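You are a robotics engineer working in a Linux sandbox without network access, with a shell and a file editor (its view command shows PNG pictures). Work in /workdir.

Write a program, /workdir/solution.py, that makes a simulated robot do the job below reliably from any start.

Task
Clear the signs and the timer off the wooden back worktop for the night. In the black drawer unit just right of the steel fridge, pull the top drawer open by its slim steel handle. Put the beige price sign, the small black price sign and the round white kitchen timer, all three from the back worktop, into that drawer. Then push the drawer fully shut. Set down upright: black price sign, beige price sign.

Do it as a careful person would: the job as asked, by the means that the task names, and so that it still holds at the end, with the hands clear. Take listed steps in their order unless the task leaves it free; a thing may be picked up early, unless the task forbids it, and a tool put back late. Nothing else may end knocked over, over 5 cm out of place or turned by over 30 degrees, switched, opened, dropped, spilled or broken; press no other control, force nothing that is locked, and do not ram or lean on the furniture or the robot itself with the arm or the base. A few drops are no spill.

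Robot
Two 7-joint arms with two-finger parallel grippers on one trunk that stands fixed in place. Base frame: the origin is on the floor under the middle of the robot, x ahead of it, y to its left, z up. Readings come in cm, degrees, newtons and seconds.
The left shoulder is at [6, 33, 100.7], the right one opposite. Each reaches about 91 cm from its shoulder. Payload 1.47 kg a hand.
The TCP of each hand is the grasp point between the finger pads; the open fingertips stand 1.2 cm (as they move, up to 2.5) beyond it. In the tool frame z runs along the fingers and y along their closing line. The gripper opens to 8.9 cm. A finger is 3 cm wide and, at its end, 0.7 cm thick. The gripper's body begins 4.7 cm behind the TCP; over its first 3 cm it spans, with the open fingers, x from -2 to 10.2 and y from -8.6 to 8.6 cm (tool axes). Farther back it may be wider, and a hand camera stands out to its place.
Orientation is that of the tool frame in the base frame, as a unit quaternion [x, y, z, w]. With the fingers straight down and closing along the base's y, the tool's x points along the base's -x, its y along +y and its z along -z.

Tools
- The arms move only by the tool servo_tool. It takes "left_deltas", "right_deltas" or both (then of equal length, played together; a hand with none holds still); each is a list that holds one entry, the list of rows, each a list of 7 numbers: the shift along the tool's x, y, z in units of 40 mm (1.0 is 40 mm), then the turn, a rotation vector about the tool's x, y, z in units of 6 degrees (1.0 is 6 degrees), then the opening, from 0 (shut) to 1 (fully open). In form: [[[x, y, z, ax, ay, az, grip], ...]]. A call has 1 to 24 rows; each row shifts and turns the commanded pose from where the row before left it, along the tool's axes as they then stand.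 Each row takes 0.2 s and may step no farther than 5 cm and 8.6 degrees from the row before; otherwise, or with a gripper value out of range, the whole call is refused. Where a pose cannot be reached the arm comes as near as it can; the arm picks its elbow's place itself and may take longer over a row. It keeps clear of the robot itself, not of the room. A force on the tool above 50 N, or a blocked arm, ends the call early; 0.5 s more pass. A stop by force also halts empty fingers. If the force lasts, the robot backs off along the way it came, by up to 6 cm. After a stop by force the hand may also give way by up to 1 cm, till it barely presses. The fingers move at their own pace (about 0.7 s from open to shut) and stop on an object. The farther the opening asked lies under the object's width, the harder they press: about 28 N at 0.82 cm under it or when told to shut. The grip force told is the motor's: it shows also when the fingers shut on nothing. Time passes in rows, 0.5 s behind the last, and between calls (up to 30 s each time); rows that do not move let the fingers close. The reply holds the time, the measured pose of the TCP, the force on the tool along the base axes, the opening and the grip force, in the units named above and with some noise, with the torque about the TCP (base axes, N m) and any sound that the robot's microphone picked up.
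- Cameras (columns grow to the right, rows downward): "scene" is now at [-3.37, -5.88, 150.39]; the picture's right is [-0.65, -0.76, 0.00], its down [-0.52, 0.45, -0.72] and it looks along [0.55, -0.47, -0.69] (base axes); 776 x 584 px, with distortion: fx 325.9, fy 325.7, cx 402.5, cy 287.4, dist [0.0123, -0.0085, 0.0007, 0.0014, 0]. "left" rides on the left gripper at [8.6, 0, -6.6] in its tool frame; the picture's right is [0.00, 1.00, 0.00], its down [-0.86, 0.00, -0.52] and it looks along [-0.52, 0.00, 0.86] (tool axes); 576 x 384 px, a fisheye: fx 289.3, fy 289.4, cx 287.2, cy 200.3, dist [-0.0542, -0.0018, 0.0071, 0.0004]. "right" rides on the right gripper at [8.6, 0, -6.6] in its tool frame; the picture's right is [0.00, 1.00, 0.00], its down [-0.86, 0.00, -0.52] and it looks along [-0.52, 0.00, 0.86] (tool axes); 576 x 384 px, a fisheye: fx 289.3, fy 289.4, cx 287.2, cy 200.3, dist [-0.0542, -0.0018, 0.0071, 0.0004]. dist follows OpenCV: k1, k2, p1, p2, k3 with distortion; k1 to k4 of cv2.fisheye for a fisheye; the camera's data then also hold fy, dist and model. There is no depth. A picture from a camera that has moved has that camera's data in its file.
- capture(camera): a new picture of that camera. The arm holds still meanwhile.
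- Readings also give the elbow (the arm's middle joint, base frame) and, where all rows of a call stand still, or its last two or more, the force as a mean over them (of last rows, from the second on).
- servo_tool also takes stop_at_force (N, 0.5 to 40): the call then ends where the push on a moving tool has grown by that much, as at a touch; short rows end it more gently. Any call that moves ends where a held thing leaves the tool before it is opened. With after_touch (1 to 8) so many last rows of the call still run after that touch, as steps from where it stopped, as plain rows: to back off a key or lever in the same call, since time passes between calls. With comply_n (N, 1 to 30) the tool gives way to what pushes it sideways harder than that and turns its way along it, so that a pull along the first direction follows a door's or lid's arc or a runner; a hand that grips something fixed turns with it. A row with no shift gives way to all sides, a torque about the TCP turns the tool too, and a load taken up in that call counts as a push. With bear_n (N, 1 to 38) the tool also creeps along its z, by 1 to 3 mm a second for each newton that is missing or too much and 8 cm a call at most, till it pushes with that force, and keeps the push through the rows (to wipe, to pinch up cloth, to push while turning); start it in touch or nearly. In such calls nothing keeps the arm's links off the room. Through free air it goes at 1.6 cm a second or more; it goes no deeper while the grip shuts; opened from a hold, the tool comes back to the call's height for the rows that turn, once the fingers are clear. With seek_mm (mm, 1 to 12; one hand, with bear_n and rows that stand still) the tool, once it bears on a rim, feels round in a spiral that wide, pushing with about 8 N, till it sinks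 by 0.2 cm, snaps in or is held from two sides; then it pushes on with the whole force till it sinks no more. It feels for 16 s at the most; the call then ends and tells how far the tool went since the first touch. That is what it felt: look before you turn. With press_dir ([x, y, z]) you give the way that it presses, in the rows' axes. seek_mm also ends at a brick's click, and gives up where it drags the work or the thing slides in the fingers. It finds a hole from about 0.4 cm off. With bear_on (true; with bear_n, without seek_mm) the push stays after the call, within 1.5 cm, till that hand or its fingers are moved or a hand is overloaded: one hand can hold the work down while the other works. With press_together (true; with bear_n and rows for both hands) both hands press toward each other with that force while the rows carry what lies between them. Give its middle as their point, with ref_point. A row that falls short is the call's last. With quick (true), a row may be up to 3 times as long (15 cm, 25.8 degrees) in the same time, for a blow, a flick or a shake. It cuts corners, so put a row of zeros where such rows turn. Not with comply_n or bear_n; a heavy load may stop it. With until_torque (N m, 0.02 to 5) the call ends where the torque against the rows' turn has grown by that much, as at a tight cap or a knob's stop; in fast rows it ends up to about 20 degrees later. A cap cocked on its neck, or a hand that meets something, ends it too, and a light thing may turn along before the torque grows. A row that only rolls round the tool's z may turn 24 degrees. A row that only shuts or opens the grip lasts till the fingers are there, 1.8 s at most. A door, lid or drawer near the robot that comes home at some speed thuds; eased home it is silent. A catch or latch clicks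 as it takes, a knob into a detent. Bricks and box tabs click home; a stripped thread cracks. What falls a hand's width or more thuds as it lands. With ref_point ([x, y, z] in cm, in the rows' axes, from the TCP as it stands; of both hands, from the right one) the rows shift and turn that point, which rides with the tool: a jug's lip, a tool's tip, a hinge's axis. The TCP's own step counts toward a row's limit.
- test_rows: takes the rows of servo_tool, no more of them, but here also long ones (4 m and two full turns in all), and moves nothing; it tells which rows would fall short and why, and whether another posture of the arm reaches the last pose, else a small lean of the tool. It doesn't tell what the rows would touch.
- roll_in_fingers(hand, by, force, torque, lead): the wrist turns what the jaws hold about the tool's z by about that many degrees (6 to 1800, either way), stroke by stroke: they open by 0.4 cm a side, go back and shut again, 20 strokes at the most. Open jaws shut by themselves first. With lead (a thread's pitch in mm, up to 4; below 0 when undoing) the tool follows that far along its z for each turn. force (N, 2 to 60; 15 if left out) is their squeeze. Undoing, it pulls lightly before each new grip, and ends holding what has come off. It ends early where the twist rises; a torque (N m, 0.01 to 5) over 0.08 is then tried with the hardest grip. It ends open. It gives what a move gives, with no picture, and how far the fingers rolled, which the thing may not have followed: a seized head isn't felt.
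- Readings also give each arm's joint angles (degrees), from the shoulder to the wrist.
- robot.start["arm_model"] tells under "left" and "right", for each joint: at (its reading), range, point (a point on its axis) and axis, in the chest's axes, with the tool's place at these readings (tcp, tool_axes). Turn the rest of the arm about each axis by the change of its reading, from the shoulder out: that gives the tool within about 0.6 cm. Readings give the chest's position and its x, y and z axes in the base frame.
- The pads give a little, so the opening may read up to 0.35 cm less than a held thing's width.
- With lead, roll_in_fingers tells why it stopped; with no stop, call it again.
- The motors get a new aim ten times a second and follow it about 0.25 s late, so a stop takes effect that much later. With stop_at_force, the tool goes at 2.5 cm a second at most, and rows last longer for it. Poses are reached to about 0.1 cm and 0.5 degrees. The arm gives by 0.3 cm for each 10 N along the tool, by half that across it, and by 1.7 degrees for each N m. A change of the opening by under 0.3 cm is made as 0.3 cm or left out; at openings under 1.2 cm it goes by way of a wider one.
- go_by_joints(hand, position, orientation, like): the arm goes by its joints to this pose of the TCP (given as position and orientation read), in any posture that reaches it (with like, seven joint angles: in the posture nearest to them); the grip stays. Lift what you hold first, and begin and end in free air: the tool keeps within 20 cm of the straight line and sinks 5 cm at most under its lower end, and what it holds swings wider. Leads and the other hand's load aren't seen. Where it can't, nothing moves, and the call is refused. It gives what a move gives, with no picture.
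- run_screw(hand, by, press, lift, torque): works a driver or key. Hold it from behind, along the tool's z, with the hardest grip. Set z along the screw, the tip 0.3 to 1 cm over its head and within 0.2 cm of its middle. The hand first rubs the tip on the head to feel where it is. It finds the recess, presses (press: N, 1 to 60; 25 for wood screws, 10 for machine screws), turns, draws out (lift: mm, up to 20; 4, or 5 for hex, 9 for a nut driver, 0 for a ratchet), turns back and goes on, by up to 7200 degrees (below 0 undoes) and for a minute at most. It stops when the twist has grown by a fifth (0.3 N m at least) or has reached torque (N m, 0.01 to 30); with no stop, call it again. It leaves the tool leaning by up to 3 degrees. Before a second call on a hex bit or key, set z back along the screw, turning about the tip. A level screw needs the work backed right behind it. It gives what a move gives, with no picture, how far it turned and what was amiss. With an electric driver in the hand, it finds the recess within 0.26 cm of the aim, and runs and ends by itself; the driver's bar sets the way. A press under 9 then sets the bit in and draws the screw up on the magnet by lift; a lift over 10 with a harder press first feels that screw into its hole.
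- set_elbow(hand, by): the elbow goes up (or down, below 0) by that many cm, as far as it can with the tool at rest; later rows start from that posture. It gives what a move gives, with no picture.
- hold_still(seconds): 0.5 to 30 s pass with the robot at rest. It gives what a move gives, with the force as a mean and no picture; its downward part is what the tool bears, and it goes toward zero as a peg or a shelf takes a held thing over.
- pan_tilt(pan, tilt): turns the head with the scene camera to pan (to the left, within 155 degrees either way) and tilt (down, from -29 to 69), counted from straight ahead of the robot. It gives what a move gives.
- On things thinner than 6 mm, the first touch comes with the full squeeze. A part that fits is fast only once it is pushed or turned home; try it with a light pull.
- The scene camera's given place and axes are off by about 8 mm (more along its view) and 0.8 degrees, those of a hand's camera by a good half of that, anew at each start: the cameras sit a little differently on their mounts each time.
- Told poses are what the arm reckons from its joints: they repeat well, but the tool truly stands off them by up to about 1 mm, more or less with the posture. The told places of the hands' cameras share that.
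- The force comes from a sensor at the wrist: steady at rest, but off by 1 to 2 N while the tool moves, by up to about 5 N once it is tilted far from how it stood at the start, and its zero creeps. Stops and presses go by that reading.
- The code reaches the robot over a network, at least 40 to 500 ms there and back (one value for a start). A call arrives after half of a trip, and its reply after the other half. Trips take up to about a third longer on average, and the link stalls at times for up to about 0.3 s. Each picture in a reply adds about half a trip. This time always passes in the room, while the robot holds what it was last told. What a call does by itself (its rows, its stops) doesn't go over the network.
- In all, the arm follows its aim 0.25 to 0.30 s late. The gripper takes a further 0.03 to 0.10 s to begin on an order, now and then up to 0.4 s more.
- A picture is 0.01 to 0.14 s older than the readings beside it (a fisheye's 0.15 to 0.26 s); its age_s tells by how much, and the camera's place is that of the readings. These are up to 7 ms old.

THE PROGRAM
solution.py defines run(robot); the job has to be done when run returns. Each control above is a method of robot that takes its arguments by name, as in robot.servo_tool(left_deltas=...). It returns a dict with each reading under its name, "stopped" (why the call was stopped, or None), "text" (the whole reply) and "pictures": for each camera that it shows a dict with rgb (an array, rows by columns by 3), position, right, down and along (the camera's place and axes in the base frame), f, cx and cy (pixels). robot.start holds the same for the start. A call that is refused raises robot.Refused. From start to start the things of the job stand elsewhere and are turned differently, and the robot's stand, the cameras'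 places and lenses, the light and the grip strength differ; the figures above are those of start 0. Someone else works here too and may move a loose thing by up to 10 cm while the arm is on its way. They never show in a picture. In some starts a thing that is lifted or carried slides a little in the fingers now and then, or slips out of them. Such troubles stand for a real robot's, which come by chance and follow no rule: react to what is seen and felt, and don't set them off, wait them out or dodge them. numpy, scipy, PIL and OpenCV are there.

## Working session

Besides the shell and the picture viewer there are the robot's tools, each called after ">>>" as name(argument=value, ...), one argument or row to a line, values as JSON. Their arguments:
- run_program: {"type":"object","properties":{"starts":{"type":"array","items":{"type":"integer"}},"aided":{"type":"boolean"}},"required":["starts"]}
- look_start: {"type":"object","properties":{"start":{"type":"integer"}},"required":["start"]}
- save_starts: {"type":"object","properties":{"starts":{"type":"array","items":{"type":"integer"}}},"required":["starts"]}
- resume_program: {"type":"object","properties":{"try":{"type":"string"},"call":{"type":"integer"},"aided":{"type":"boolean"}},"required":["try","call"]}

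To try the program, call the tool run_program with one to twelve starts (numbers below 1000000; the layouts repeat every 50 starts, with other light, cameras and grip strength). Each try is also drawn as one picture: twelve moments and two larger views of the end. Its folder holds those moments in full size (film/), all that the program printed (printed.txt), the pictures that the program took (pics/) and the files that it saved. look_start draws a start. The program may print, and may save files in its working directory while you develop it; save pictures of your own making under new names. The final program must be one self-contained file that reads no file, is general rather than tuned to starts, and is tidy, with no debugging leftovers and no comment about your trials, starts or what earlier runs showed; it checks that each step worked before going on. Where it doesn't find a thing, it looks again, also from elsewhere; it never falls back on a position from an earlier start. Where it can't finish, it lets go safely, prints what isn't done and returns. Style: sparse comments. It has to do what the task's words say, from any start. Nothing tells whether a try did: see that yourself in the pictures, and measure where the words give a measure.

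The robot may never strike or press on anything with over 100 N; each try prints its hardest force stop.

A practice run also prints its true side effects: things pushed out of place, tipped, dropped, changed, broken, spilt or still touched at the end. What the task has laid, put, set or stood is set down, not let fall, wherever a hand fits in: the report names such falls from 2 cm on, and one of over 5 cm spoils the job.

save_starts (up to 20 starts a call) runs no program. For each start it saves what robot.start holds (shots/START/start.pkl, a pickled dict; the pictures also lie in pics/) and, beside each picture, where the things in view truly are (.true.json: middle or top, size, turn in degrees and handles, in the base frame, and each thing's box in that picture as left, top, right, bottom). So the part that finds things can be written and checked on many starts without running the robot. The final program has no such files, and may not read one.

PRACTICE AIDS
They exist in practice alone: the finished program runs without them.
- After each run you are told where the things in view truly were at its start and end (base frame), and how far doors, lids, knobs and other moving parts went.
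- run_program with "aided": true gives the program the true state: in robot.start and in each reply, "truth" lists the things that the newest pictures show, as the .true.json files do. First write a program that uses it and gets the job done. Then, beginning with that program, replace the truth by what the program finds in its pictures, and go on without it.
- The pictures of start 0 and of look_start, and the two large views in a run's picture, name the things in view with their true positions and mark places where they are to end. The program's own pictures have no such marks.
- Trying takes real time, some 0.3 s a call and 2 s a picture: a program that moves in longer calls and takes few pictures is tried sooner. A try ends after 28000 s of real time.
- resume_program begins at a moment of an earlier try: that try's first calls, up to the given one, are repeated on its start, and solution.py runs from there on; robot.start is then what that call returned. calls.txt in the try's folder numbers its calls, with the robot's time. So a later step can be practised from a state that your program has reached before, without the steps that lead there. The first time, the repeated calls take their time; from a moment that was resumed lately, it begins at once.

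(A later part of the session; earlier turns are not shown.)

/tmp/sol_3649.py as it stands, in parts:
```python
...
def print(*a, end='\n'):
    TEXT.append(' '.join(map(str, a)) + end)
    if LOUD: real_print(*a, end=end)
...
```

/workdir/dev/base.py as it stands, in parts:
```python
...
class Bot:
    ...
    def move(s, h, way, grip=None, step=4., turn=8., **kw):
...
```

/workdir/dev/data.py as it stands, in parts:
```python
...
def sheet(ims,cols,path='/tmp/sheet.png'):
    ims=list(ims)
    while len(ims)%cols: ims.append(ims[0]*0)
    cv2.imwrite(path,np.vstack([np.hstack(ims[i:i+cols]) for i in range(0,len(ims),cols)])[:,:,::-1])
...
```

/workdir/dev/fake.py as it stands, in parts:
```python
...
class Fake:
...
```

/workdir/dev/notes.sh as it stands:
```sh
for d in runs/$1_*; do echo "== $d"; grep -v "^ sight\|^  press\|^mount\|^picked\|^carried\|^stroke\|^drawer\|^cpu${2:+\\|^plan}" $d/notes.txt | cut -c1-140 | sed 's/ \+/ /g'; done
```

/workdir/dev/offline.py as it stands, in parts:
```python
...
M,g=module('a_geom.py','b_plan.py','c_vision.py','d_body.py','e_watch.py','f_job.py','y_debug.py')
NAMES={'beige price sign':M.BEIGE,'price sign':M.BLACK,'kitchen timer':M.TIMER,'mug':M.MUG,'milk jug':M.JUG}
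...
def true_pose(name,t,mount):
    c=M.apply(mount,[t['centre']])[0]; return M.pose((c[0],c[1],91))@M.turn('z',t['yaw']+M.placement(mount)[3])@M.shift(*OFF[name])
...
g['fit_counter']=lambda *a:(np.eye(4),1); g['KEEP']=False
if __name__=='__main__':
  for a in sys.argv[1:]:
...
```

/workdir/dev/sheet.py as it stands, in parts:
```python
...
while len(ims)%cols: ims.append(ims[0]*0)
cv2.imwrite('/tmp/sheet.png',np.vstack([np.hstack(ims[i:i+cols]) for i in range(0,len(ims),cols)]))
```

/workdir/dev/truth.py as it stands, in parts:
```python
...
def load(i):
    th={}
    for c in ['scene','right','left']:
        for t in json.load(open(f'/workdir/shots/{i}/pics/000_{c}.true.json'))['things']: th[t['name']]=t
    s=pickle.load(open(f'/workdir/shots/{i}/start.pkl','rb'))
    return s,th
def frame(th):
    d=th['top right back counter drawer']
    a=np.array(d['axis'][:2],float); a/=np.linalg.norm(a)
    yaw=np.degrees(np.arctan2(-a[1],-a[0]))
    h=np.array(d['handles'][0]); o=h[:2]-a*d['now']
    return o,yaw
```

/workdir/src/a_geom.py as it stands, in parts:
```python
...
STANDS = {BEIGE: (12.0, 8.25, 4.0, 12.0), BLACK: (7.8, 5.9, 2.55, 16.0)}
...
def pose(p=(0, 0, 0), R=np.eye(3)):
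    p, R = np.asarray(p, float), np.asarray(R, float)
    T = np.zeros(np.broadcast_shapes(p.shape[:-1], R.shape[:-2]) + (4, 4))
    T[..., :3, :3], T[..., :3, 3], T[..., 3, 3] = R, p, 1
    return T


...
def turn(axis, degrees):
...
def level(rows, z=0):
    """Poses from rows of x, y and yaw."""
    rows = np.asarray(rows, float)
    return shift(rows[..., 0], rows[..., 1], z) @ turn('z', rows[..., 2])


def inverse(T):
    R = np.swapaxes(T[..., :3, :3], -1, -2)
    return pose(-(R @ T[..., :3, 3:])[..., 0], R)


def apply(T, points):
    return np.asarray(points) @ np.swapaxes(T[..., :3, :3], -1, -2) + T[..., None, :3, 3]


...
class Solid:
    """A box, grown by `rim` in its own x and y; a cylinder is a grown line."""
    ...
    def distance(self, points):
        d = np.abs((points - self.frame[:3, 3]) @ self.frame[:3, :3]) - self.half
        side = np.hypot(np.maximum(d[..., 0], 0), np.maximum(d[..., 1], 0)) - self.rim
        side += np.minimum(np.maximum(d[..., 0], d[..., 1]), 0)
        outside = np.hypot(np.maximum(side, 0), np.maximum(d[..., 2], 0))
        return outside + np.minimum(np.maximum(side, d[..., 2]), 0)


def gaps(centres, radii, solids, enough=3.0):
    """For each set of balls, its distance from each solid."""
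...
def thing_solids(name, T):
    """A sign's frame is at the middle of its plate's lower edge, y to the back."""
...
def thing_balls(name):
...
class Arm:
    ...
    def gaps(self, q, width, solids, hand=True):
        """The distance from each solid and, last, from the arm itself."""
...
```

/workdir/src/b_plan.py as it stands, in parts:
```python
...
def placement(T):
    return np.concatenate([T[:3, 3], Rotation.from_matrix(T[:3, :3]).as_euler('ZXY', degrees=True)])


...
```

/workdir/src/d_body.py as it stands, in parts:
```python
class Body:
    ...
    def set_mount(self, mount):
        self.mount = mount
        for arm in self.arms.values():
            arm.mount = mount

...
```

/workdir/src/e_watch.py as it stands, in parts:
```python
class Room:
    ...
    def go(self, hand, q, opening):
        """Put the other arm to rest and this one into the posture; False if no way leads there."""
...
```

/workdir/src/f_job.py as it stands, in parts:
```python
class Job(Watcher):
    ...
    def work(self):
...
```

>>> run_program(
  starts=[41,91,141,191],
  aided=true,
)

```text
start 41: the program ran to its end; ended at 510 s after 205 calls; force stops 0; side effects: none; picture: runs/047_start41/film.png
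truly, at the start (base frame, cm): top right back counter drawer middle [83.6, 14.0, 78.8], slid to 3.0 (shut 0.0, open 47.5); kitchen timer middle [82.6, -6.2, 92.7], turned -37.0 degrees; price sign middle [87.3, 32.4, 93.9], turned -108.0 degrees; beige price sign middle [71.4, 7.6, 95.0], turned 72.0 degrees
truly, at the end (base frame, cm): top right back counter drawer middle [86.6, 14.0, 78.8], slid to -0.0 (shut 0.0, open 47.5); kitchen timer middle [84.1, 26.7, 78.5], turned 9.0 degrees; price sign middle [84.8, 13.8, 79.6], turned 135.0 degrees; beige price sign middle [78.6, 4.5, 80.8], turned 76.0 degrees; oven stop key middle [65.2, -29.3, 153.0], slid to -0.0 (shut 0.0, open 0.2); oven time dial middle [64.1, -29.3, 147.5], turned to 0.0 degrees (shut 0.0, open 180.0); oven start key middle [65.2, -52.7, 153.0], slid to -0.0 (shut 0.0, open 0.2)
truly, parts that move: top right back counter drawer slides from 0 (shut) to 475 (open) mm: 30 at the start, -0 to 287.7 on the way, -0 at the end; dial turns from 0 (shut) to 355 (open) degrees: 0 at the start, 0 to 0 on the way, 0 at the end; oven door turns from 0 (shut) to 88 (open) degrees: 0 at the start, 0 to 0 on the way, 0 at the end; right espresso machine steam knob turns from 0 (shut) to 90 (open) degrees: 0 at the start, 0 to 0 on the way, 0 at the end; oven power switch turns from -9 (shut) to 9 (open) degrees: 9 at the start, 9 to 9 on the way, 9 at the end; second right back counter drawer slides from 0 (shut) to 475 (open) mm: 0 at the start, 0 to 0 on the way, 0 at the end; third right back counter drawer slides from 0 (shut) to 475 (open) mm: 0 at the start, 0 to 0 on the way, 0 at the end; right espresso machine brew knob turns from 0 (shut) to 60 (open) degrees: 0 at the start, 0 to 0 on the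 way, 0 at the end
Done.

start 91: the program ran to its end; ended at 581 s after 238 calls; force stops 0; side effects: none; picture: runs/047_start91/film.png
truly, at the start (base frame, cm): top right back counter drawer middle [83.6, 14.0, 78.8], slid to 3.0 (shut 0.0, open 47.5); kitchen timer middle [82.6, -6.2, 92.7], turned -37.0 degrees; price sign middle [87.3, 32.4, 93.9], turned -108.0 degrees; beige price sign middle [71.4, 7.6, 95.0], turned 72.0 degrees; oven door middle [65.1, -41.0, 122.9], turned to 0.0 degrees (shut 0.0, open 88.0)
truly, at the end (base frame, cm): top right back counter drawer middle [86.6, 14.0, 78.8], slid to -0.0 (shut 0.0, open 47.5); price sign middle [78.7, 20.0, 79.6], turned 180.0 degrees; beige price sign middle [78.5, 4.4, 80.8], turned 75.0 degrees; oven stop key middle [65.2, -29.3, 153.0], slid to -0.0 (shut 0.0, open 0.2); oven time dial middle [64.1, -29.3, 147.5], turned to 0.0 degrees (shut 0.0, open 180.0); oven start key middle [65.2, -52.7, 153.0], slid to -0.0 (shut 0.0, open 0.2); oven door middle [65.1, -41.0, 122.9], turned to 0.0 degrees (shut 0.0, open 88.0)
truly, parts that move: top right back counter drawer slides from 0 (shut) to 475 (open) mm: 30 at the start, -0 to 285.7 on the way, -0 at the end; oven door turns from 0 (shut) to 88 (open) degrees: 0 at the start, 0 to 0 on the way, 0 at the end; dial turns from 0 (shut) to 355 (open) degrees: 0 at the start, 0 to 0 on the way, 0 at the end; right espresso machine steam knob turns from 0 (shut) to 90 (open) degrees: 0 at the start, 0 to 0 on the way, 0 at the end; coffee grinder speed dial turns from 0 (shut) to 120 (open) degrees: 0 at the start, 0 to 0 on the way, 0 at the end; oven power switch turns from -9 (shut) to 9 (open) degrees: 9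 at the start, 9 to 9 on the way, 9 at the end; second right back counter drawer slides from 0 (shut) to 475 (open) mm: 0 at the start, 0 to 0 on the way, 0 at the end; third right back counter drawer slides from 0 (shut) to 475 (open) mm: 0 at the start, 0 to 0 on the way, 0 at the end
Done.

start 141: the program ran to its end; ended at 531 s after 229 calls; force stops 0; side effects: none; picture: runs/047_start141/film.png
truly, at the start (base frame, cm): top right back counter drawer middle [83.6, 14.0, 78.8], slid to 3.0 (shut 0.0, open 47.5); kitchen timer middle [82.6, -6.2, 92.7], turned -37.0 degrees; price sign middle [87.3, 32.4, 93.9], turned -108.0 degrees; beige price sign middle [71.4, 7.6, 95.0], turned 72.0 degrees; oven door middle [65.1, -41.0, 122.9], turned to 0.0 degrees (shut 0.0, open 88.0)
truly, at the end (base frame, cm): top right back counter drawer middle [86.6, 14.0, 78.8], slid to 0.0 (shut 0.0, open 47.5); kitchen timer middle [83.7, 1.4, 78.5], turned -85.0 degrees; price sign middle [84.8, 17.9, 79.6], turned -121.0 degrees; beige price sign middle [78.2, 24.3, 80.8], turned 75.0 degrees; oven stop key middle [65.2, -29.3, 153.0], slid to -0.0 (shut 0.0, open 0.2); oven time dial middle [64.1, -29.3, 147.5], turned to 0.0 degrees (shut 0.0, open 180.0); oven start key middle [65.2, -52.7, 153.0], slid to -0.0 (shut 0.0, open 0.2)
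truly, parts that move: top right back counter drawer slides from 0 (shut) to 475 (open) mm: 30 at the start, -0 to 285.3 on the way, 0 at the end; oven door turns from 0 (shut) to 88 (open) degrees: 0 at the start, 0 to 0 on the way, 0 at the end; dial turns from 0 (shut) to 355 (open) degrees: 0 at the start, 0 to 0 on the way, 0 at the end; right espresso machine steam knob turns from 0 (shut) to 90 (open) degrees: 0 at the start, 0 to 0 on the way, 0 at the end; oven power switch turns from -9 (shut) to 9 (open) degrees: 9 at the start, 9 to 9 on the way, 9 at the end; second right back counter drawer slides from 0 (shut) to 475 (open) mm: 0 at the start, 0 to 0 on the way, 0 at the end; third right back counter drawer slides from 0 (shut) to 475 (open) mm: 0 at the start, 0 to 0 on the way, 0 at the end; coffee grinder speed dial turns from 0 (shut) to 120 (open) degrees: 0 at the start, 0 to 0 on the way, 0 at the end
Done.

start 191: the program ran to its end; ended at 559 s after 247 calls; force stops 0; side effects: none; picture: runs/047_start191/film.png
truly, at the start (base frame, cm): top right back counter drawer middle [83.6, 14.0, 78.8], slid to 3.0 (shut 0.0, open 47.5); kitchen timer middle [82.6, -6.2, 92.7], turned -37.0 degrees; price sign middle [87.3, 32.4, 93.9], turned -108.0 degrees; beige price sign middle [71.4, 7.6, 95.0], turned 72.0 degrees; oven door middle [65.1, -41.0, 122.9], turned to 0.0 degrees (shut 0.0, open 88.0)
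truly, at the end (base frame, cm): top right back counter drawer middle [86.6, 14.0, 78.8], slid to 0.0 (shut 0.0, open 47.5); kitchen timer middle [82.4, 26.5, 78.5], turned 9.0 degrees; price sign middle [79.3, 15.2, 79.6], turned -165.0 degrees; beige price sign middle [82.4, 4.6, 80.8], turned 60.0 degrees; oven stop key middle [65.2, -29.3, 153.0], slid to -0.0 (shut 0.0, open 0.2); oven time dial middle [64.1, -29.3, 147.5], turned to 0.0 degrees (shut 0.0, open 180.0); oven start key middle [65.2, -52.7, 153.0], slid to -0.0 (shut 0.0, open 0.2)
truly, parts that move: top right back counter drawer slides from 0 (shut) to 475 (open) mm: 30 at the start, -0 to 289 on the way, 0 at the end; oven door turns from 0 (shut) to 88 (open) degrees: 0 at the start, 0 to 0 on the way, 0 at the end; dial turns from 0 (shut) to 355 (open) degrees: 0 at the start, 0 to 0.1 on the way, 0.1 at the end; right espresso machine steam knob turns from 0 (shut) to 90 (open) degrees: 0 at the start, 0 to 0 on the way, 0 at the end; coffee grinder speed dial turns from 0 (shut) to 120 (open) degrees: 0 at the start, 0 to 0 on the way, 0 at the end; oven power switch turns from -9 (shut) to 9 (open) degrees: 9 at the start, 9 to 9 on the way, 9 at the end; second right back counter drawer slides from 0 (shut) to 475 (open) mm: 0 at the start, 0 to 0 on the way, 0 at the end; third right back counter drawer slides from 0 (shut) to 475 (open) mm: 0 at the start, 0 to 0 on the way, 0 at the end
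Done.
```

```bash
cd /workdir; bash dev/notes.sh 047; grep -h -A6 "NO PLAN" runs/047_*/notes.txt | cut -c1-120
```

```text
== runs/047_start141
plan timer right 2.46 8.90 pitch 50.00 [0. 0.] 4.15 [ -8.5 -12.5 76.8 -45. ] slid 1.0 cpu 11
plan beige sign left 0.34 4.60 pitch 78.00 [0. 0.] 0.44 [-10.3 10. 76.8 75. ] slid 3.0 cpu 2
NO PLAN black sign 5
SHOVE 4 [ -3.9 -11.5] black sign left 4.45 [ 20.4 7.6 91. -107.2] 
plan black sign left 11.06 6.80 pitch 37.00 [-15. 36.] 3.93 [ -6.6 5. 76.8 -120. ] slid 1.1 cpu 12
plan timer right 2.46 8.90 pitch 50.00 [0. 0.] 1.74 [ -6.6 -12.5 76.8 -45. ] slid 3.0 cpu 1
== runs/047_start191
plan timer right 2.46 8.90 pitch 50.00 [0. 0.] 4.22 [-8.4 12.5 76.8 45. ] slid 3.0 cpu 14
plan beige sign left 0.33 4.60 pitch 78.00 [0. 0.] 0.42 [ -8.4 -10. 76.8 60. ] slid 3.0 cpu 2
ALARM beige sign 13
NOT PICKED beige sign 4.56 t 135.30
plan beige sign right 3.27 4.60 pitch 56.00 [ 0. -12.] 0.59 [ -6.6 -10. 76.8 60. ] slid 3.0 cpu 5
NO PLAN black sign 5
SHOVE 4 [ -3.9 -11.3] black sign left 4.50 [ 21.1 9.6 91. -107.4] 
plan black sign left 17.53 3.00 pitch 13.00 [-30. -12.] 3.52 [ 6.5 13. 91. -180. ] slid 2.6 cpu 3
plan black sign left 1.77 4.60 pitch 70.00 [0. 0.] 1.91 [ -11.9 2.5 76.8 -165. ] slid 2.6 cpu 3
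plan timer right 2.46 8.90 pitch 50.00 [0. 0.] 0.94 [-8.4 12.5 76.8 45. ] slid 3.0 cpu 3
== runs/047_start41
plan timer right 2.45 8.90 pitch 50.00 [0. 0.] 4.48 [-8.4 12.5 76.8 45. ] slid 3.0 cpu 19
plan beige sign left 0.34 4.60 pitch 78.00 [0. 0.] 0.47 [-10.2 -10. 76.8 75. ] slid 3.0 cpu 2
NO PLAN black sign 5
SHOVE 4 [ -4. -11.1] black sign left 4.86 [ 21.2 9.7 91. -107.5] 
plan black sign left 11.50 6.80 pitch 43.00 [ 0. 46.] 7.42 [ -4.8 -0. 76.8 135. ] slid 0.9 cpu 13
plan timer right 2.45 8.90 pitch 50.00 [0. 0.] 1.74 [-6.6 12.5 76.8 45. ] slid 3.0 cpu 1
== runs/047_start91
plan timer right 2.46 8.90 pitch 50.00 [0. 0.] 4.43 [-8.4 12.5 76.8 45. ] slid 3.0 cpu 21
plan beige sign left 0.34 4.60 pitch 78.00 [0. 0.] 0.47 [-10.2 -10. 76.8 75. ] slid 3.0 cpu 2
NO PLAN black sign 5
SHOVE 4 [ -3.7 -11.5] black sign left 4.64 [ 20.4 7.5 91. -106.4] 
plan black sign left 13.61 4.60 pitch 14.00 [-30. 0.] 3.52 [ 6.5 13. 91. -180. ] slid 2.8 cpu 6
plan black sign left 1.78 4.60 pitch 70.00 [0. 0.] 4.36 [ -12. 7.5 76.8 -180. ] slid 2.2 cpu 9
plan timer right 3.25 8.90 pitch 60.00 [0. 0.] 3.50 [-10.2 15. 76.8 60. ] slid 3.0 cpu 5
NO PLAN black sign 5
  press 4.00 [25.3 20.5 99. ] 0.00
SHOVE 4 [ -3.9 -11.5] black sign left 4.45 [  20.4    7.6   91.  -107.2] 
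 sight black sign [20] [  23.3   10.4   91.  -106.5]  [238, 88, 86, 67, 46]
 sight black sign [20, 21] [  23.3   10.4   91.  -106.9]  [422, 122, 120, 80, 51]
plan black sign left 11.06 6.80 pitch 37.00 [-15.  36.] 3.93 [  -6.6    5.    76.8 -120. ] slid 1.1 cpu 12
picked black sign 0.28 t 273.50
--
NO PLAN black sign 5
  press 4.10 [25.3 20.1 98.9] 0.00
SHOVE 4 [ -3.9 -11.3] black sign left 4.50 [  21.1    9.6   91.  -107.4] 
 sight black sign [22] [  23.6   11.9   91.  -108. ]  [209, 62, 62, 53, 47]
 sight black sign [22, 23] [  23.6   12.    91.  -108. ]  [345, 72, 62, 43, 40]
plan black sign left 17.53 3.00 pitch 13.00 [-30. -12.] 3.52 [   6.5   13.    91.  -180. ] slid 2.6 cpu 3
picked black sign 0.28 t 288.90
--
NO PLAN black sign 5
  press 3.80 [25.4 19.9 99.1] 0.00
SHOVE 4 [ -4.  -11.1] black sign left 4.86 [  21.2    9.7   91.  -107.5] 
 sight black sign [18] [  23.6   10.2   91.  -109.1]  [178, 82, 58, 57, 31]
 sight black sign [18, 19] [  23.5   10.3   91.  -110. ]  [353, 111, 96, 85, 37]
plan black sign left 11.50 6.80 pitch 43.00 [ 0. 46.] 7.42 [ -4.8  -0.   76.8 135. ] slid 0.9 cpu 13
picked black sign 0.28 t 277.70
--
NO PLAN black sign 5
  press 4.50 [25.  20.5 98.9] 0.00
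SHOVE 4 [ -3.7 -11.5] black sign left 4.64 [  20.4    7.5   91.  -106.4] 
 sight black sign [18] [  23.2   10.4   91.  -106.4]  [236, 79, 77, 73, 46]
 sight black sign [18, 19] [  23.3   10.4   91.  -106.4]  [397, 102, 101, 100, 38]
plan black sign left 13.61 4.60 pitch 14.00 [-30.   0.] 3.52 [   6.5   13.    91.  -180. ] slid 2.8 cpu 6
picked black sign 0.28 t 288.60
```

```bash
cd /workdir; cat dev/truth.py dev/all.sh; cat > /tmp/gather.py <<'E'
import sys,glob,re,pickle; sys.path[:0]=['/workdir/dev']
from offline import *
np.set_printoptions(precision=1,suppress=True,linewidth=200)
seen={}
for f in sorted(glob.glob('/workdir/runs/*/notes.txt')):
    lay=int(f.split('start')[1].split('/')[0])%50; d={}
    for l in open(f):
        m=re.match(r' sight (mug|jug) \[.*?\] \[(.*?)\]',l)
        if l.startswith('stroke'): break
        if m: d[m[1]]=np.array(m[2].split(),float)
    if len(d)==2: seen[lay]=d
out={}
for i in range(50):
    st,th=load(i); o,yaw=frame(th); mount=M.inverse(M.pose((*o,0))@M.turn('z',yaw))
    things={k:true_pose(k,th[n],mount) for n,k in NAMES.items() if n in th}
    for k,v in seen.get(i,{}).items():
        things.setdefault(k,M.level(v[[0,1,3]],91))
    out[i]=(mount,things)
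    sh=M.apply(mount,[(6,33,0),(6,-33,0)])[:,:2]
    print(i,M.placement(mount)[[0,1,3]].round().astype(int).tolist(),*[ (M.placement(things[k])[[0,1,3]].round().astype(int).tolist() if k in things else None) for k in (M.TIMER,M.BLACK,M.BEIGE,M.MUG,M.JUG)],[int(np.linalg.norm(sh-things[k][:2,3],axis=1).min()) for k in (M.TIMER,M.BLACK,M.BEIGE) if k in things])
pickle.dump(out,open('/workdir/dev/layouts.pkl','wb'))
E
python3 /tmp/gather.py | sed 's/, /,/g'
```

```text
import json,pickle,numpy as np
def load(i):
    th={}
    for c in ['scene','right','left']:
        for t in json.load(open(f'/workdir/shots/{i}/pics/000_{c}.true.json'))['things']: th[t['name']]=t
    s=pickle.load(open(f'/workdir/shots/{i}/start.pkl','rb'))
    return s,th
def frame(th):
    d=th['top right back counter drawer']
    a=np.array(d['axis'][:2],float); a/=np.linalg.norm(a)
    yaw=np.degrees(np.arctan2(-a[1],-a[0]))
    h=np.array(d['handles'][0]); o=h[:2]-a*d['now']
    return o,yaw
export OMP_NUM_THREADS=1 OPENBLAS_NUM_THREADS=1; (python3 dev/offline.py $(seq 0 19) > /tmp/o1.txt 2>&1 &  python3 dev/offline.py $(seq 39 -1 20) > /tmp/o2.txt 2>&1; wait); cat /tmp/o1.txt /tmp/o2.txt | grep -v "^  plan\|no truth" | cut -c1-190 | paste -sd' ' | sed 's/start/\nstart/g; s/  */ /g'
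0 [-57,-19,45] [6,-31,-6] [11,-1,-98] [25,-3,154] [14,25,-79] [13,37,-83] [36,54,64]
1 [-47,-4,0] [17,-34,97] [26,11,103] [8,-30,63] [14,19,-70] [13,31,-90] [58,69,49]
2 [-62,-9,0] [16,-33,117] [16,-9,-110] [26,-21,-103] [15,6,-66] [13,18,-84] [72,79,84]
3 [-57,-14,0] [25,-22,-150] [17,-18,81] [7,-17,145] [14,8,-70] [13,20,-90] [79,74,65]
4 [-52,-14,0] [11,-33,125] [20,-12,-32] [4,-18,-100] [14,6,-70] [13,18,-90] [58,73,57]
5 [-57,-19,0] [21,-7,174] [7,-13,-106] [18,-24,77] [15,20,-79] [13,32,-84] [75,63,74]
6 [-62,-19,0] [3,-16,-12] [20,-16,-5] [20,-25,71] [14,19,-64] [13,31,-82] [66,81,80]
7 [-52,1,0] [23,-34,1] [30,-11,-51] [5,-21,-165] [14,11,-78] [13,23,-85] [68,79,51]
8 [-52,-9,0] [37,-23,-67] [14,-22,109] [31,-9,49] [20,16,-70] [19,28,-84] [85,63,84]
9 [-62,-14,45] [19,-14,-31] [27,22,-94] [22,1,-16] [14,27,-67] [13,39,-81] [56,82,65]
10 [-57,-14,0] [18,-23,-89] [28,-13,-149] [3,-13,-132] [15,8,-78] [13,20,-100] [73,85,62]
11 [-57,-14,0] [9,-29,137] [17,6,175] [27,-15,116] [14,21,-65] [13,33,-82] [62,69,84]
12 [-57,-9,0] [18,-23,-35] [16,8,-106] [17,-9,-147] [14,22,-76] [13,34,-82] [71,69,75]
13 [-62,-19,0] [3,-21,-108] [6,-4,172] [22,-17,-128] [14,21,-63] [13,33,-84] [67,64,84]
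14 [-57,-9,0] [16,-14,-176] [10,8,-126] [20,8,93] [14,26,-79] [13,38,-83] [72,63,73]
15 [-62,-19,0] [24,-14,-68] [1,0,-52] [7,-12,-41] [10,16,-70] [9,28,-90] [84,59,68]
16 [-57,-14,0] [15,-28,-41] [13,-20,-15] [31,-10,1] [14,13,-75] [13,25,-81] [68,69,86]
17 [-47,36,-45] [5,-7,166] [3,5,129] [22,-20,-122] [14,10,-70] [13,22,-90] [66,54,86]
18 [-57,16,0] [10,-8,-54] [3,11,-22] [25,-34,-9] [14,10,-70] [13,22,-90] [61,60,77]
19 [-57,-19,45] [28,-26,20] [23,10,118] [10,-26,-38] [14,23,-67] [13,35,-97] [58,71,40]
20 [-57,-14,0] [27,-8,-65] [3,-2,55] [6,-13,149] [14,20,-64] [13,32,-84] [82,58,65]
21 [-52,-9,0] [16,-19,-125] [23,-1,-134] [6,4,149] [14,27,-70] [13,38,-82] [65,73,56]
22 [-52,-19,45] [28,-9,-14] [4,7,-81] [11,-22,-99] [14,19,-79] [13,31,-84] [60,53,38]
23 [-42,1,0] [26,-34,-162] [3,3,59] [10,-33,-165] [15,10,-79] [13,22,-90] [61,49,45]
24 [-57,-9,0] [9,-10,-110] [26,-2,-3] [16,-23,-98] [14,22,-63] [13,35,-83] [67,80,69]
25 [-57,-9,0] [11,4,81] [5,30,54] [17,-8,28] [14,23,-67] [13,35,-101] [65,56,75]
26 [-52,-14,0] [18,-24,17] [26,-4,52] [26,-24,-104] [14,13,-70] [13,25,-90] [68,75,75]
27 [-52,-9,0] [30,-30,135] [4,-24,155] [18,-21,-120] [14,5,-70] [13,18,-90] [77,53,67]
28 [-57,-14,45] [6,-16,6] [14,-26,49] [32,-25,137] [14,6,-70] [13,18,-83] [39,43,61]
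29 [-52,-9,0] [24,-30,54] [3,12,-101] [25,-15,-19] [14,19,-70] [13,32,-82] [71,50,76]
30 [-52,-14,0] [19,-17,-129] [25,2,164] [5,6,-21] None None [71,73,52]
31 [-57,-14,0] [22,-26,114] [16,9,65] [30,-11,-101] None None [75,67,86]
32 [-57,-19,0] [9,-20,-121] [25,9,-103] [24,-26,-23] None None [67,76,79]
33 [-47,-4,0] [19,-2,85] [9,5,67] [28,-12,-155] [19,16,-70] [18,28,-90] [67,55,73]
34 [-62,-14,0] [23,-23,83] [3,-6,34] [14,-32,-147] None None [82,64,71]
35 [-47,26,-45] [23,-29,-116] [18,3,7] [10,-28,115] [14,23,-70] [13,36,-90] [85,56,79]
36 [-47,26,-45] [28,-26,-153] [17,4,-2] [12,-11,-107] [14,21,-70] [13,33,-90] [85,54,64]
37 [-52,-14,45] [17,-32,-44] [6,-19,-14] [16,-20,-72] [14,10,-70] [13,22,-82] [41,33,42]
38 [-62,-9,0] [13,-34,141] [15,-17,6] [30,-23,158] None None [69,75,87]
39 [-62,-9,45] [18,-22,-4] [24,6,-101] [30,-10,33] [14,9,-70] [13,21,-82] [52,67,67]
40 [-52,-19,0] [20,-23,61] [9,3,-48] [22,-6,-180] None None [71,56,71]
41 [-62,-14,0] [21,-20,-37] [24,19,-108] [11,-7,72] [14,18,-79] [13,30,-83] [81,80,72]
42 [-57,-14,0] [30,-14,173] [5,3,-101] [7,-14,41] None None [87,58,66]
43 [-52,-19,0] [3,-20,30] [29,-10,-31] [29,-26,82] [14,10,-70] [13,22,-90] [58,79,79]
44 [-57,-9,0] [5,-14,27] [13,-5,-102] [19,-23,-80] [11,16,-70] None [63,70,72]
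45 [-52,-9,0] [29,-14,66] [12,2,145] [16,-22,-24] [14,19,-70] [13,31,-90] [79,61,65]
46 [-52,-14,0] [4,-29,27] [7,8,100] [20,-5,-35] [14,27,-70] [13,39,-90] [52,54,69]
47 [-47,-14,0] [23,-28,45] [25,-3,-52] [4,-7,-61] [17,16,-70] [16,28,-90] [66,69,51]
48 [-57,-9,0] [7,-27,-57] [28,19,76] [15,2,-129] None None [60,79,69]
49 [-57,-14,0] [17,-26,142] [4,-22,-119] [19,-10,160] None None [71,60,75]
```

```bash
cd /workdir; cat > dev/monte.py <<'E'
"""Planner check on random arrangements."""
from offline import *
import pickle
np.set_printoptions(precision=1,suppress=True,linewidth=200)
LAY=pickle.load(open('/workdir/dev/layouts.pkl','rb'))
BOX={M.TIMER:(3,34,-34,4),M.BLACK:(2,30,-28,30),M.BEIGE:(3,32,-34,10)}
def gap(name,things):
    others=[s for k,T in things.items() if k!=name for s in M.thing_solids(k,T)]
    fix=[M.Solid(r) for r in M.ON_WORKTOP]
    b=M.thing_balls(name); P=M.apply(things[name],b[:,:3])
    return M.gaps(P[None],b[:,3],others,20).min(),M.gaps(P[None],b[:,3],fix,20).min(),P[:,0].min()
def sample(seed):
    rng=np.random.default_rng(seed); i=int(rng.integers(50)); mount=LAY[i][0]
    sh=M.apply(mount,[(6,33,0),(6,-33,0)])[:,:2]
    x,y=rng.choice([14,14,14,14,14,10,17,20]),rng.uniform(5,27)
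    things={M.MUG:M.level((x,y,-70),91),M.JUG:M.level((x-1,y+12,-90),91)}
    for name,(a,b,c,d) in BOX.items():
        while True:
            things[name]=T=M.level((rng.uniform(a,b),rng.uniform(c,d),rng.uniform(-180,180)),91)
            o,f,e=gap(name,things)
            if o>NEAR and f>0.3 and e>0 and np.linalg.norm(sh-T[:2,3],axis=1).min()<87.5 and M.Solid(M.TOWEL).distance(M.apply(T,M.thing_balls(name)[:,:3])*(1,1,0)+(0,0,91.5)).min()>0: break
    return i,things
NEAR=2.0
class Mon(Off):
    def find_counter(s): s.body.set_mount(s.body.robot.mount); s.true=dict(s.extra)
    def bear_on(s,name,touch,force):
        if not s.go(touch.hand,touch.path[0],0): return None
        s.body.move(touch.hand,touch.way[:3]); return np.zeros(3)
def trial(seed):
    i,things=sample(seed); r=Fake(M,i); j=Mon(r); j.extra=things; g['TEXT'].clear(); t=time.time(); err=''
    try: j.work()
    except M.Failure as e: err=str(e)
    return i,things,j,r,err,time.time()-t
if __name__=='__main__':
  if sys.argv[1]=='stats':
    print(np.sort([gap(n,th) for m,th in LAY.values() for n in BOX if n in th],0)[:15].T); sys.exit()
  for a in map(int,sys.argv[1:]):
    i,things,j,r,err,t=trial(a)
    plans=[l.split() for l in g['TEXT'] if l.startswith('plan')]
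    worst=max([float(p[p.index('pitch')-2]) for p in plans] or [0])
    events=[' '.join(l.split()[:4 if l.startswith('NO') else 1]) for l in g['TEXT'] if l[:2].isupper()]
    print(a,'FAIL' if len(j.stowed)<3 or err else 'ok',err,sorted(set(M.STOWING_ORDER)-j.stowed),'lay',i,'plans',len(plans),'worst',worst,events,'cpu %.0f sim %.0f'%(t,r.t),'short',getattr(r,'short',0),flush=True)
E
cd dev; python3 monte.py stats
```

```text
[[ 1.   1.   1.   1.   1.   2.   2.   2.   2.   2.   2.   3.   3.   3.   3. ]
 [ 0.   0.   0.   0.   0.   1.   1.   1.   2.   2.   2.   2.   3.   3.   4. ]
 [-0.9 -0.8 -0.7 -0.7 -0.7 -0.7 -0.7 -0.6 -0.5 -0.3 -0.1  0.1  0.2  0.5  0.5]]
```

```bash
cd /workdir/dev; sed -i 's/others,20)/others,20.)/; s/fix,20)/fix,20.)/; s/NEAR=2.0/NEAR=1.5/; s/e>0 and/e>-0.3 and/' monte.py; python3 monte.py stats; export OMP_NUM_THREADS=1 OPENBLAS_NUM_THREADS=1; python3 monte.py $(seq 0 2 159) > /tmp/m1.txt 2>&1 & python3 monte.py $(seq 1 2 159) > /tmp/m2.txt 2>&1; wait; cat /tmp/m1.txt /tmp/m2.txt | grep -c " ok "
```

```text
[[ 1.6  1.7  1.8  1.9  1.9  2.1  2.2  2.3  2.4  2.6  2.6  3.3  3.3  3.4  3.5]
 [-0.1 -0.   0.4  0.6  0.8  1.1  1.7  1.9  2.5  2.5  2.6  2.7  3.7  4.   4.3]
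 [-0.9 -0.8 -0.7 -0.7 -0.7 -0.7 -0.7 -0.6 -0.5 -0.3 -0.1  0.1  0.2  0.5  0.5]]
Still running in the background as job /tmp/bash_jobs.1000/001102d2bf8c (pid 4274).
```

```bash
cat /tmp/m1.txt /tmp/m2.txt | wc -l; cat /tmp/m1.txt /tmp/m2.txt | grep -v "ok  \[\] lay [0-9]* plans 4 .* \[\] cpu" | cut -c1-220
```

```text
91
Left for now: no hand gets at the black sign.
Left for now: no hand gets at the black sign.
24 FAIL  ['black sign'] lay 19 plans 3 worst 1.65 ['NO PLAN black sign', 'ROOM', 'NO PLAN black sign', 'ROOM'] cpu 48 sim 292 short 0
56 ok  [] lay 18 plans 5 worst 2.46 [] cpu 51 sim 350 short 0
3 ok  [] lay 40 plans 3 worst 4.06 ['NO PLAN timer 5'] cpu 47 sim 305 short 0
Left for now: no hand gets at the black sign.
Left for now: no hand gets at the black sign.
13 FAIL  ['black sign'] lay 44 plans 3 worst 5.53 ['NO PLAN black sign', 'ROOM', 'NO PLAN black sign', 'ROOM'] cpu 30 sim 297 short 0
21 ok  [] lay 15 plans 4 worst 9.66 ['NO PLAN black sign', 'SHOVE'] cpu 49 sim 327 short 0
Left for now: no hand gets at the black sign.
Left for now: no hand gets at the black sign.
35 FAIL  ['black sign'] lay 5 plans 3 worst 3.35 ['NO PLAN black sign', 'ROOM', 'NO PLAN black sign', 'ROOM'] cpu 82 sim 276 short 0
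Left for now: no hand gets at the black sign.
Left for now: no hand gets at the black sign.
69 FAIL  ['black sign'] lay 2 plans 3 worst 1.46 ['NO PLAN black sign', 'ROOM', 'NO PLAN black sign', 'ROOM'] cpu 52 sim 279 short 0
Left for now: no hand gets at the timer.
79 FAIL  ['timer'] lay 5 plans 2 worst 1.59 ['NO PLAN timer 5', 'NO PLAN timer 5', 'ROOM'] cpu 32 sim 275 short 0
```

```bash
cd /workdir/dev; cat > top.py <<'E'
from monte import *
def top(seed,things=None):
    i,th=sample(seed); th=things or th; mount=LAY[i][0]; z=6; im=np.full((75*z//1,95*z,3),255,np.uint8)
    px=lambda p:(int((50-p[1])*z),int((50-p[0])*z))
    for r in M.ON_WORKTOP+[M.TOWEL]: cv2.rectangle(im,px((r[0],r[2])),px((r[1],r[3])),(170,170,170),1)
    cv2.line(im,px((0,-99)),px((0,99)),(0,0,0),1)
    for k,T in th.items():
        if k in M.STANDS:
            w,l,d,lean=M.STANDS[k]; P=M.apply(T,[(-w/2,0,0),(w/2,0,0),(w/2,d,0),(-w/2,d,0)]); c=(0,0,0) if k==M.BLACK else (60,140,200)
            cv2.polylines(im,[np.array([px(p) for p in P])],True,c,1); cv2.line(im,px(P[0]),px(P[1]),c,3)
        else:
            cv2.circle(im,px(T[:3,3]),int(z*(3.1 if k==M.TIMER else 4.2)),(0,0,255) if k==M.TIMER else (200,100,0),2)
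            if k!=M.TIMER: cv2.line(im,px(T[:3,3]),px(M.apply(T,[(8,0,0)])[0]),(200,100,0),4)
    for s in M.apply(mount,[(6,33,0),(6,-33,0)]):
        for r in (70,80): cv2.circle(im,px(s),r*z,(0,180,0),1)
    cv2.putText(im,'%d %s'%(seed,M.placement(mount)[[0,1,3]].round()),(5,20),0,.6,(0,0,0),1); return im[:55*z]
import cv2
if __name__=='__main__':
    ims=[top(int(a)) for a in sys.argv[1:]]
    while len(ims)%3: ims.append(ims[0]*0)
    cv2.imwrite('/tmp/sheet.png',np.vstack([np.hstack(ims[i:i+3]) for i in range(0,len(ims),3)]))
E
python3 top.py 24 13 35 69 79 3
```

```text
(no output)
```

View /tmp/sheet.png

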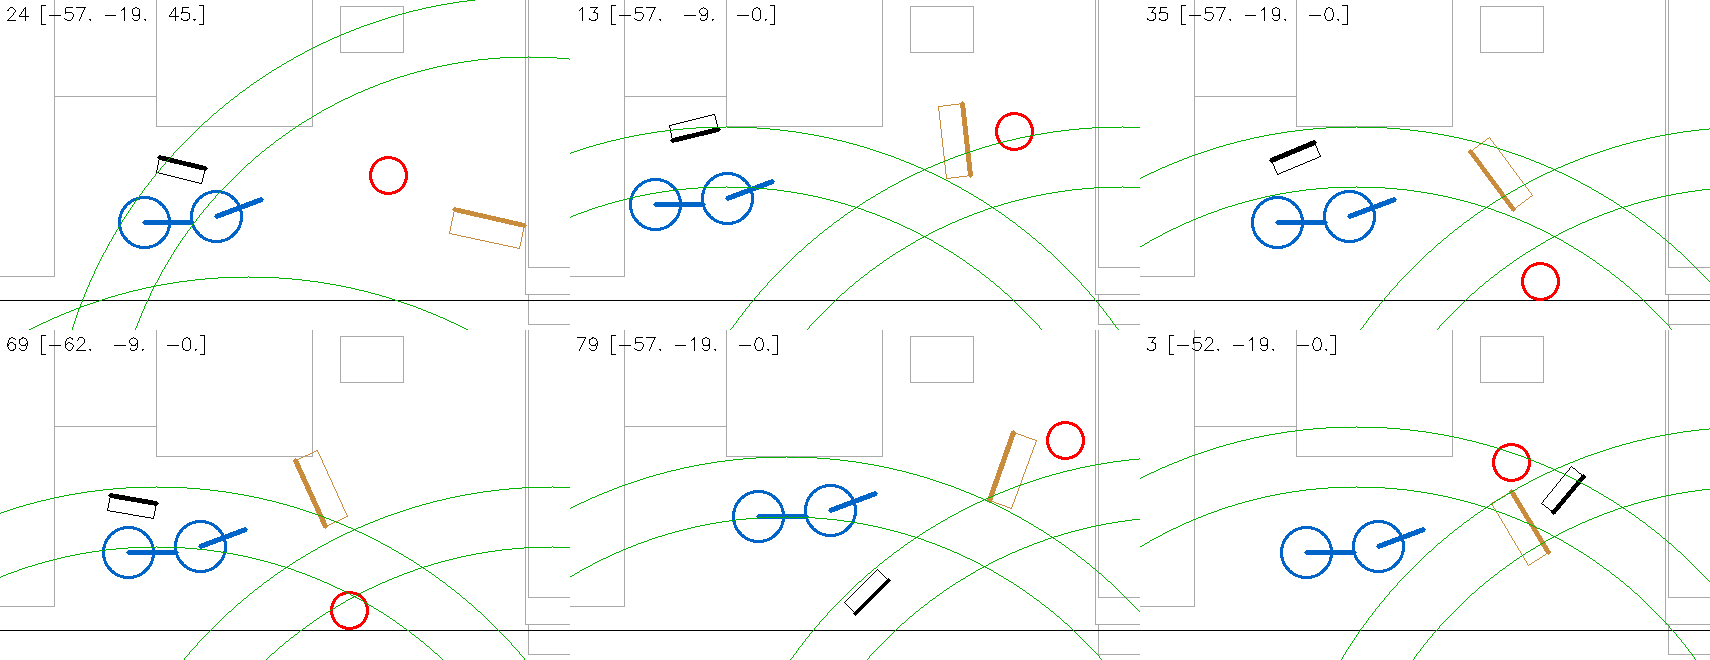

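```bash
pgrep -fa monte.py | cut -c1-60; cat /tmp/m1.txt /tmp/m2.txt | grep -c "^[0-9]"; cat /tmp/m1.txt /tmp/m2.txt | grep "^[0-9]" | grep -v "ok  \[\] lay [0-9]* plans 4 .* \[\] cpu" | sort -n | cut -c1-220
```

```text
160
3 ok  [] lay 40 plans 3 worst 4.06 ['NO PLAN timer 5'] cpu 47 sim 305 short 0
13 FAIL  ['black sign'] lay 44 plans 3 worst 5.53 ['NO PLAN black sign', 'ROOM', 'NO PLAN black sign', 'ROOM'] cpu 30 sim 297 short 0
21 ok  [] lay 15 plans 4 worst 9.66 ['NO PLAN black sign', 'SHOVE'] cpu 49 sim 327 short 0
24 FAIL  ['black sign'] lay 19 plans 3 worst 1.65 ['NO PLAN black sign', 'ROOM', 'NO PLAN black sign', 'ROOM'] cpu 48 sim 292 short 0
35 FAIL  ['black sign'] lay 5 plans 3 worst 3.35 ['NO PLAN black sign', 'ROOM', 'NO PLAN black sign', 'ROOM'] cpu 82 sim 276 short 0
56 ok  [] lay 18 plans 5 worst 2.46 [] cpu 51 sim 350 short 0
69 FAIL  ['black sign'] lay 2 plans 3 worst 1.46 ['NO PLAN black sign', 'ROOM', 'NO PLAN black sign', 'ROOM'] cpu 52 sim 279 short 0
79 FAIL  ['timer'] lay 5 plans 2 worst 1.59 ['NO PLAN timer 5', 'NO PLAN timer 5', 'ROOM'] cpu 32 sim 275 short 0
93 FAIL  ['beige sign'] lay 47 plans 3 worst 3.07 ['NO PLAN beige sign', 'ROOM', 'NO PLAN beige sign', 'ROOM'] cpu 22 sim 264 short 0
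101 ok  [] lay 15 plans 4 worst 2.54 ['NO PLAN timer 5'] cpu 21 sim 355 short 0
121 FAIL  ['black sign'] lay 13 plans 3 worst 5.54 ['NO PLAN black sign', 'ROOM', 'NO PLAN black sign', 'ROOM'] cpu 18 sim 300 short 0
152 FAIL  ['black sign'] lay 34 plans 3 worst 1.48 ['NO PLAN black sign', 'ROOM', 'NO PLAN black sign', 'ROOM'] cpu 17 sim 259 short 0
```

```bash
cd /workdir/dev; python3 top.py 93 121 152 21 101 56; cat /tmp/m1.txt /tmp/m2.txt | grep "^[0-9]" | awk '{for(i=1;i<NF;i++) if($i=="worst") print $(i+1),$1}' | sort -rn | head -24 | tr '\n' ';'
```

```text
18.48 54;14.91 122;14.84 105;12.41 17;11.59 43;11.13 15;9.93 97;9.66 21;9.66 115;9.6 136;9.51 39;8.97 123;8.73 48;8.62 153;8.2 85;7.63 143;7.61 114;7.4 84;7.22 107;7.16 130;6.93 4;6.89 6;6.75 34;6.71 89;
```

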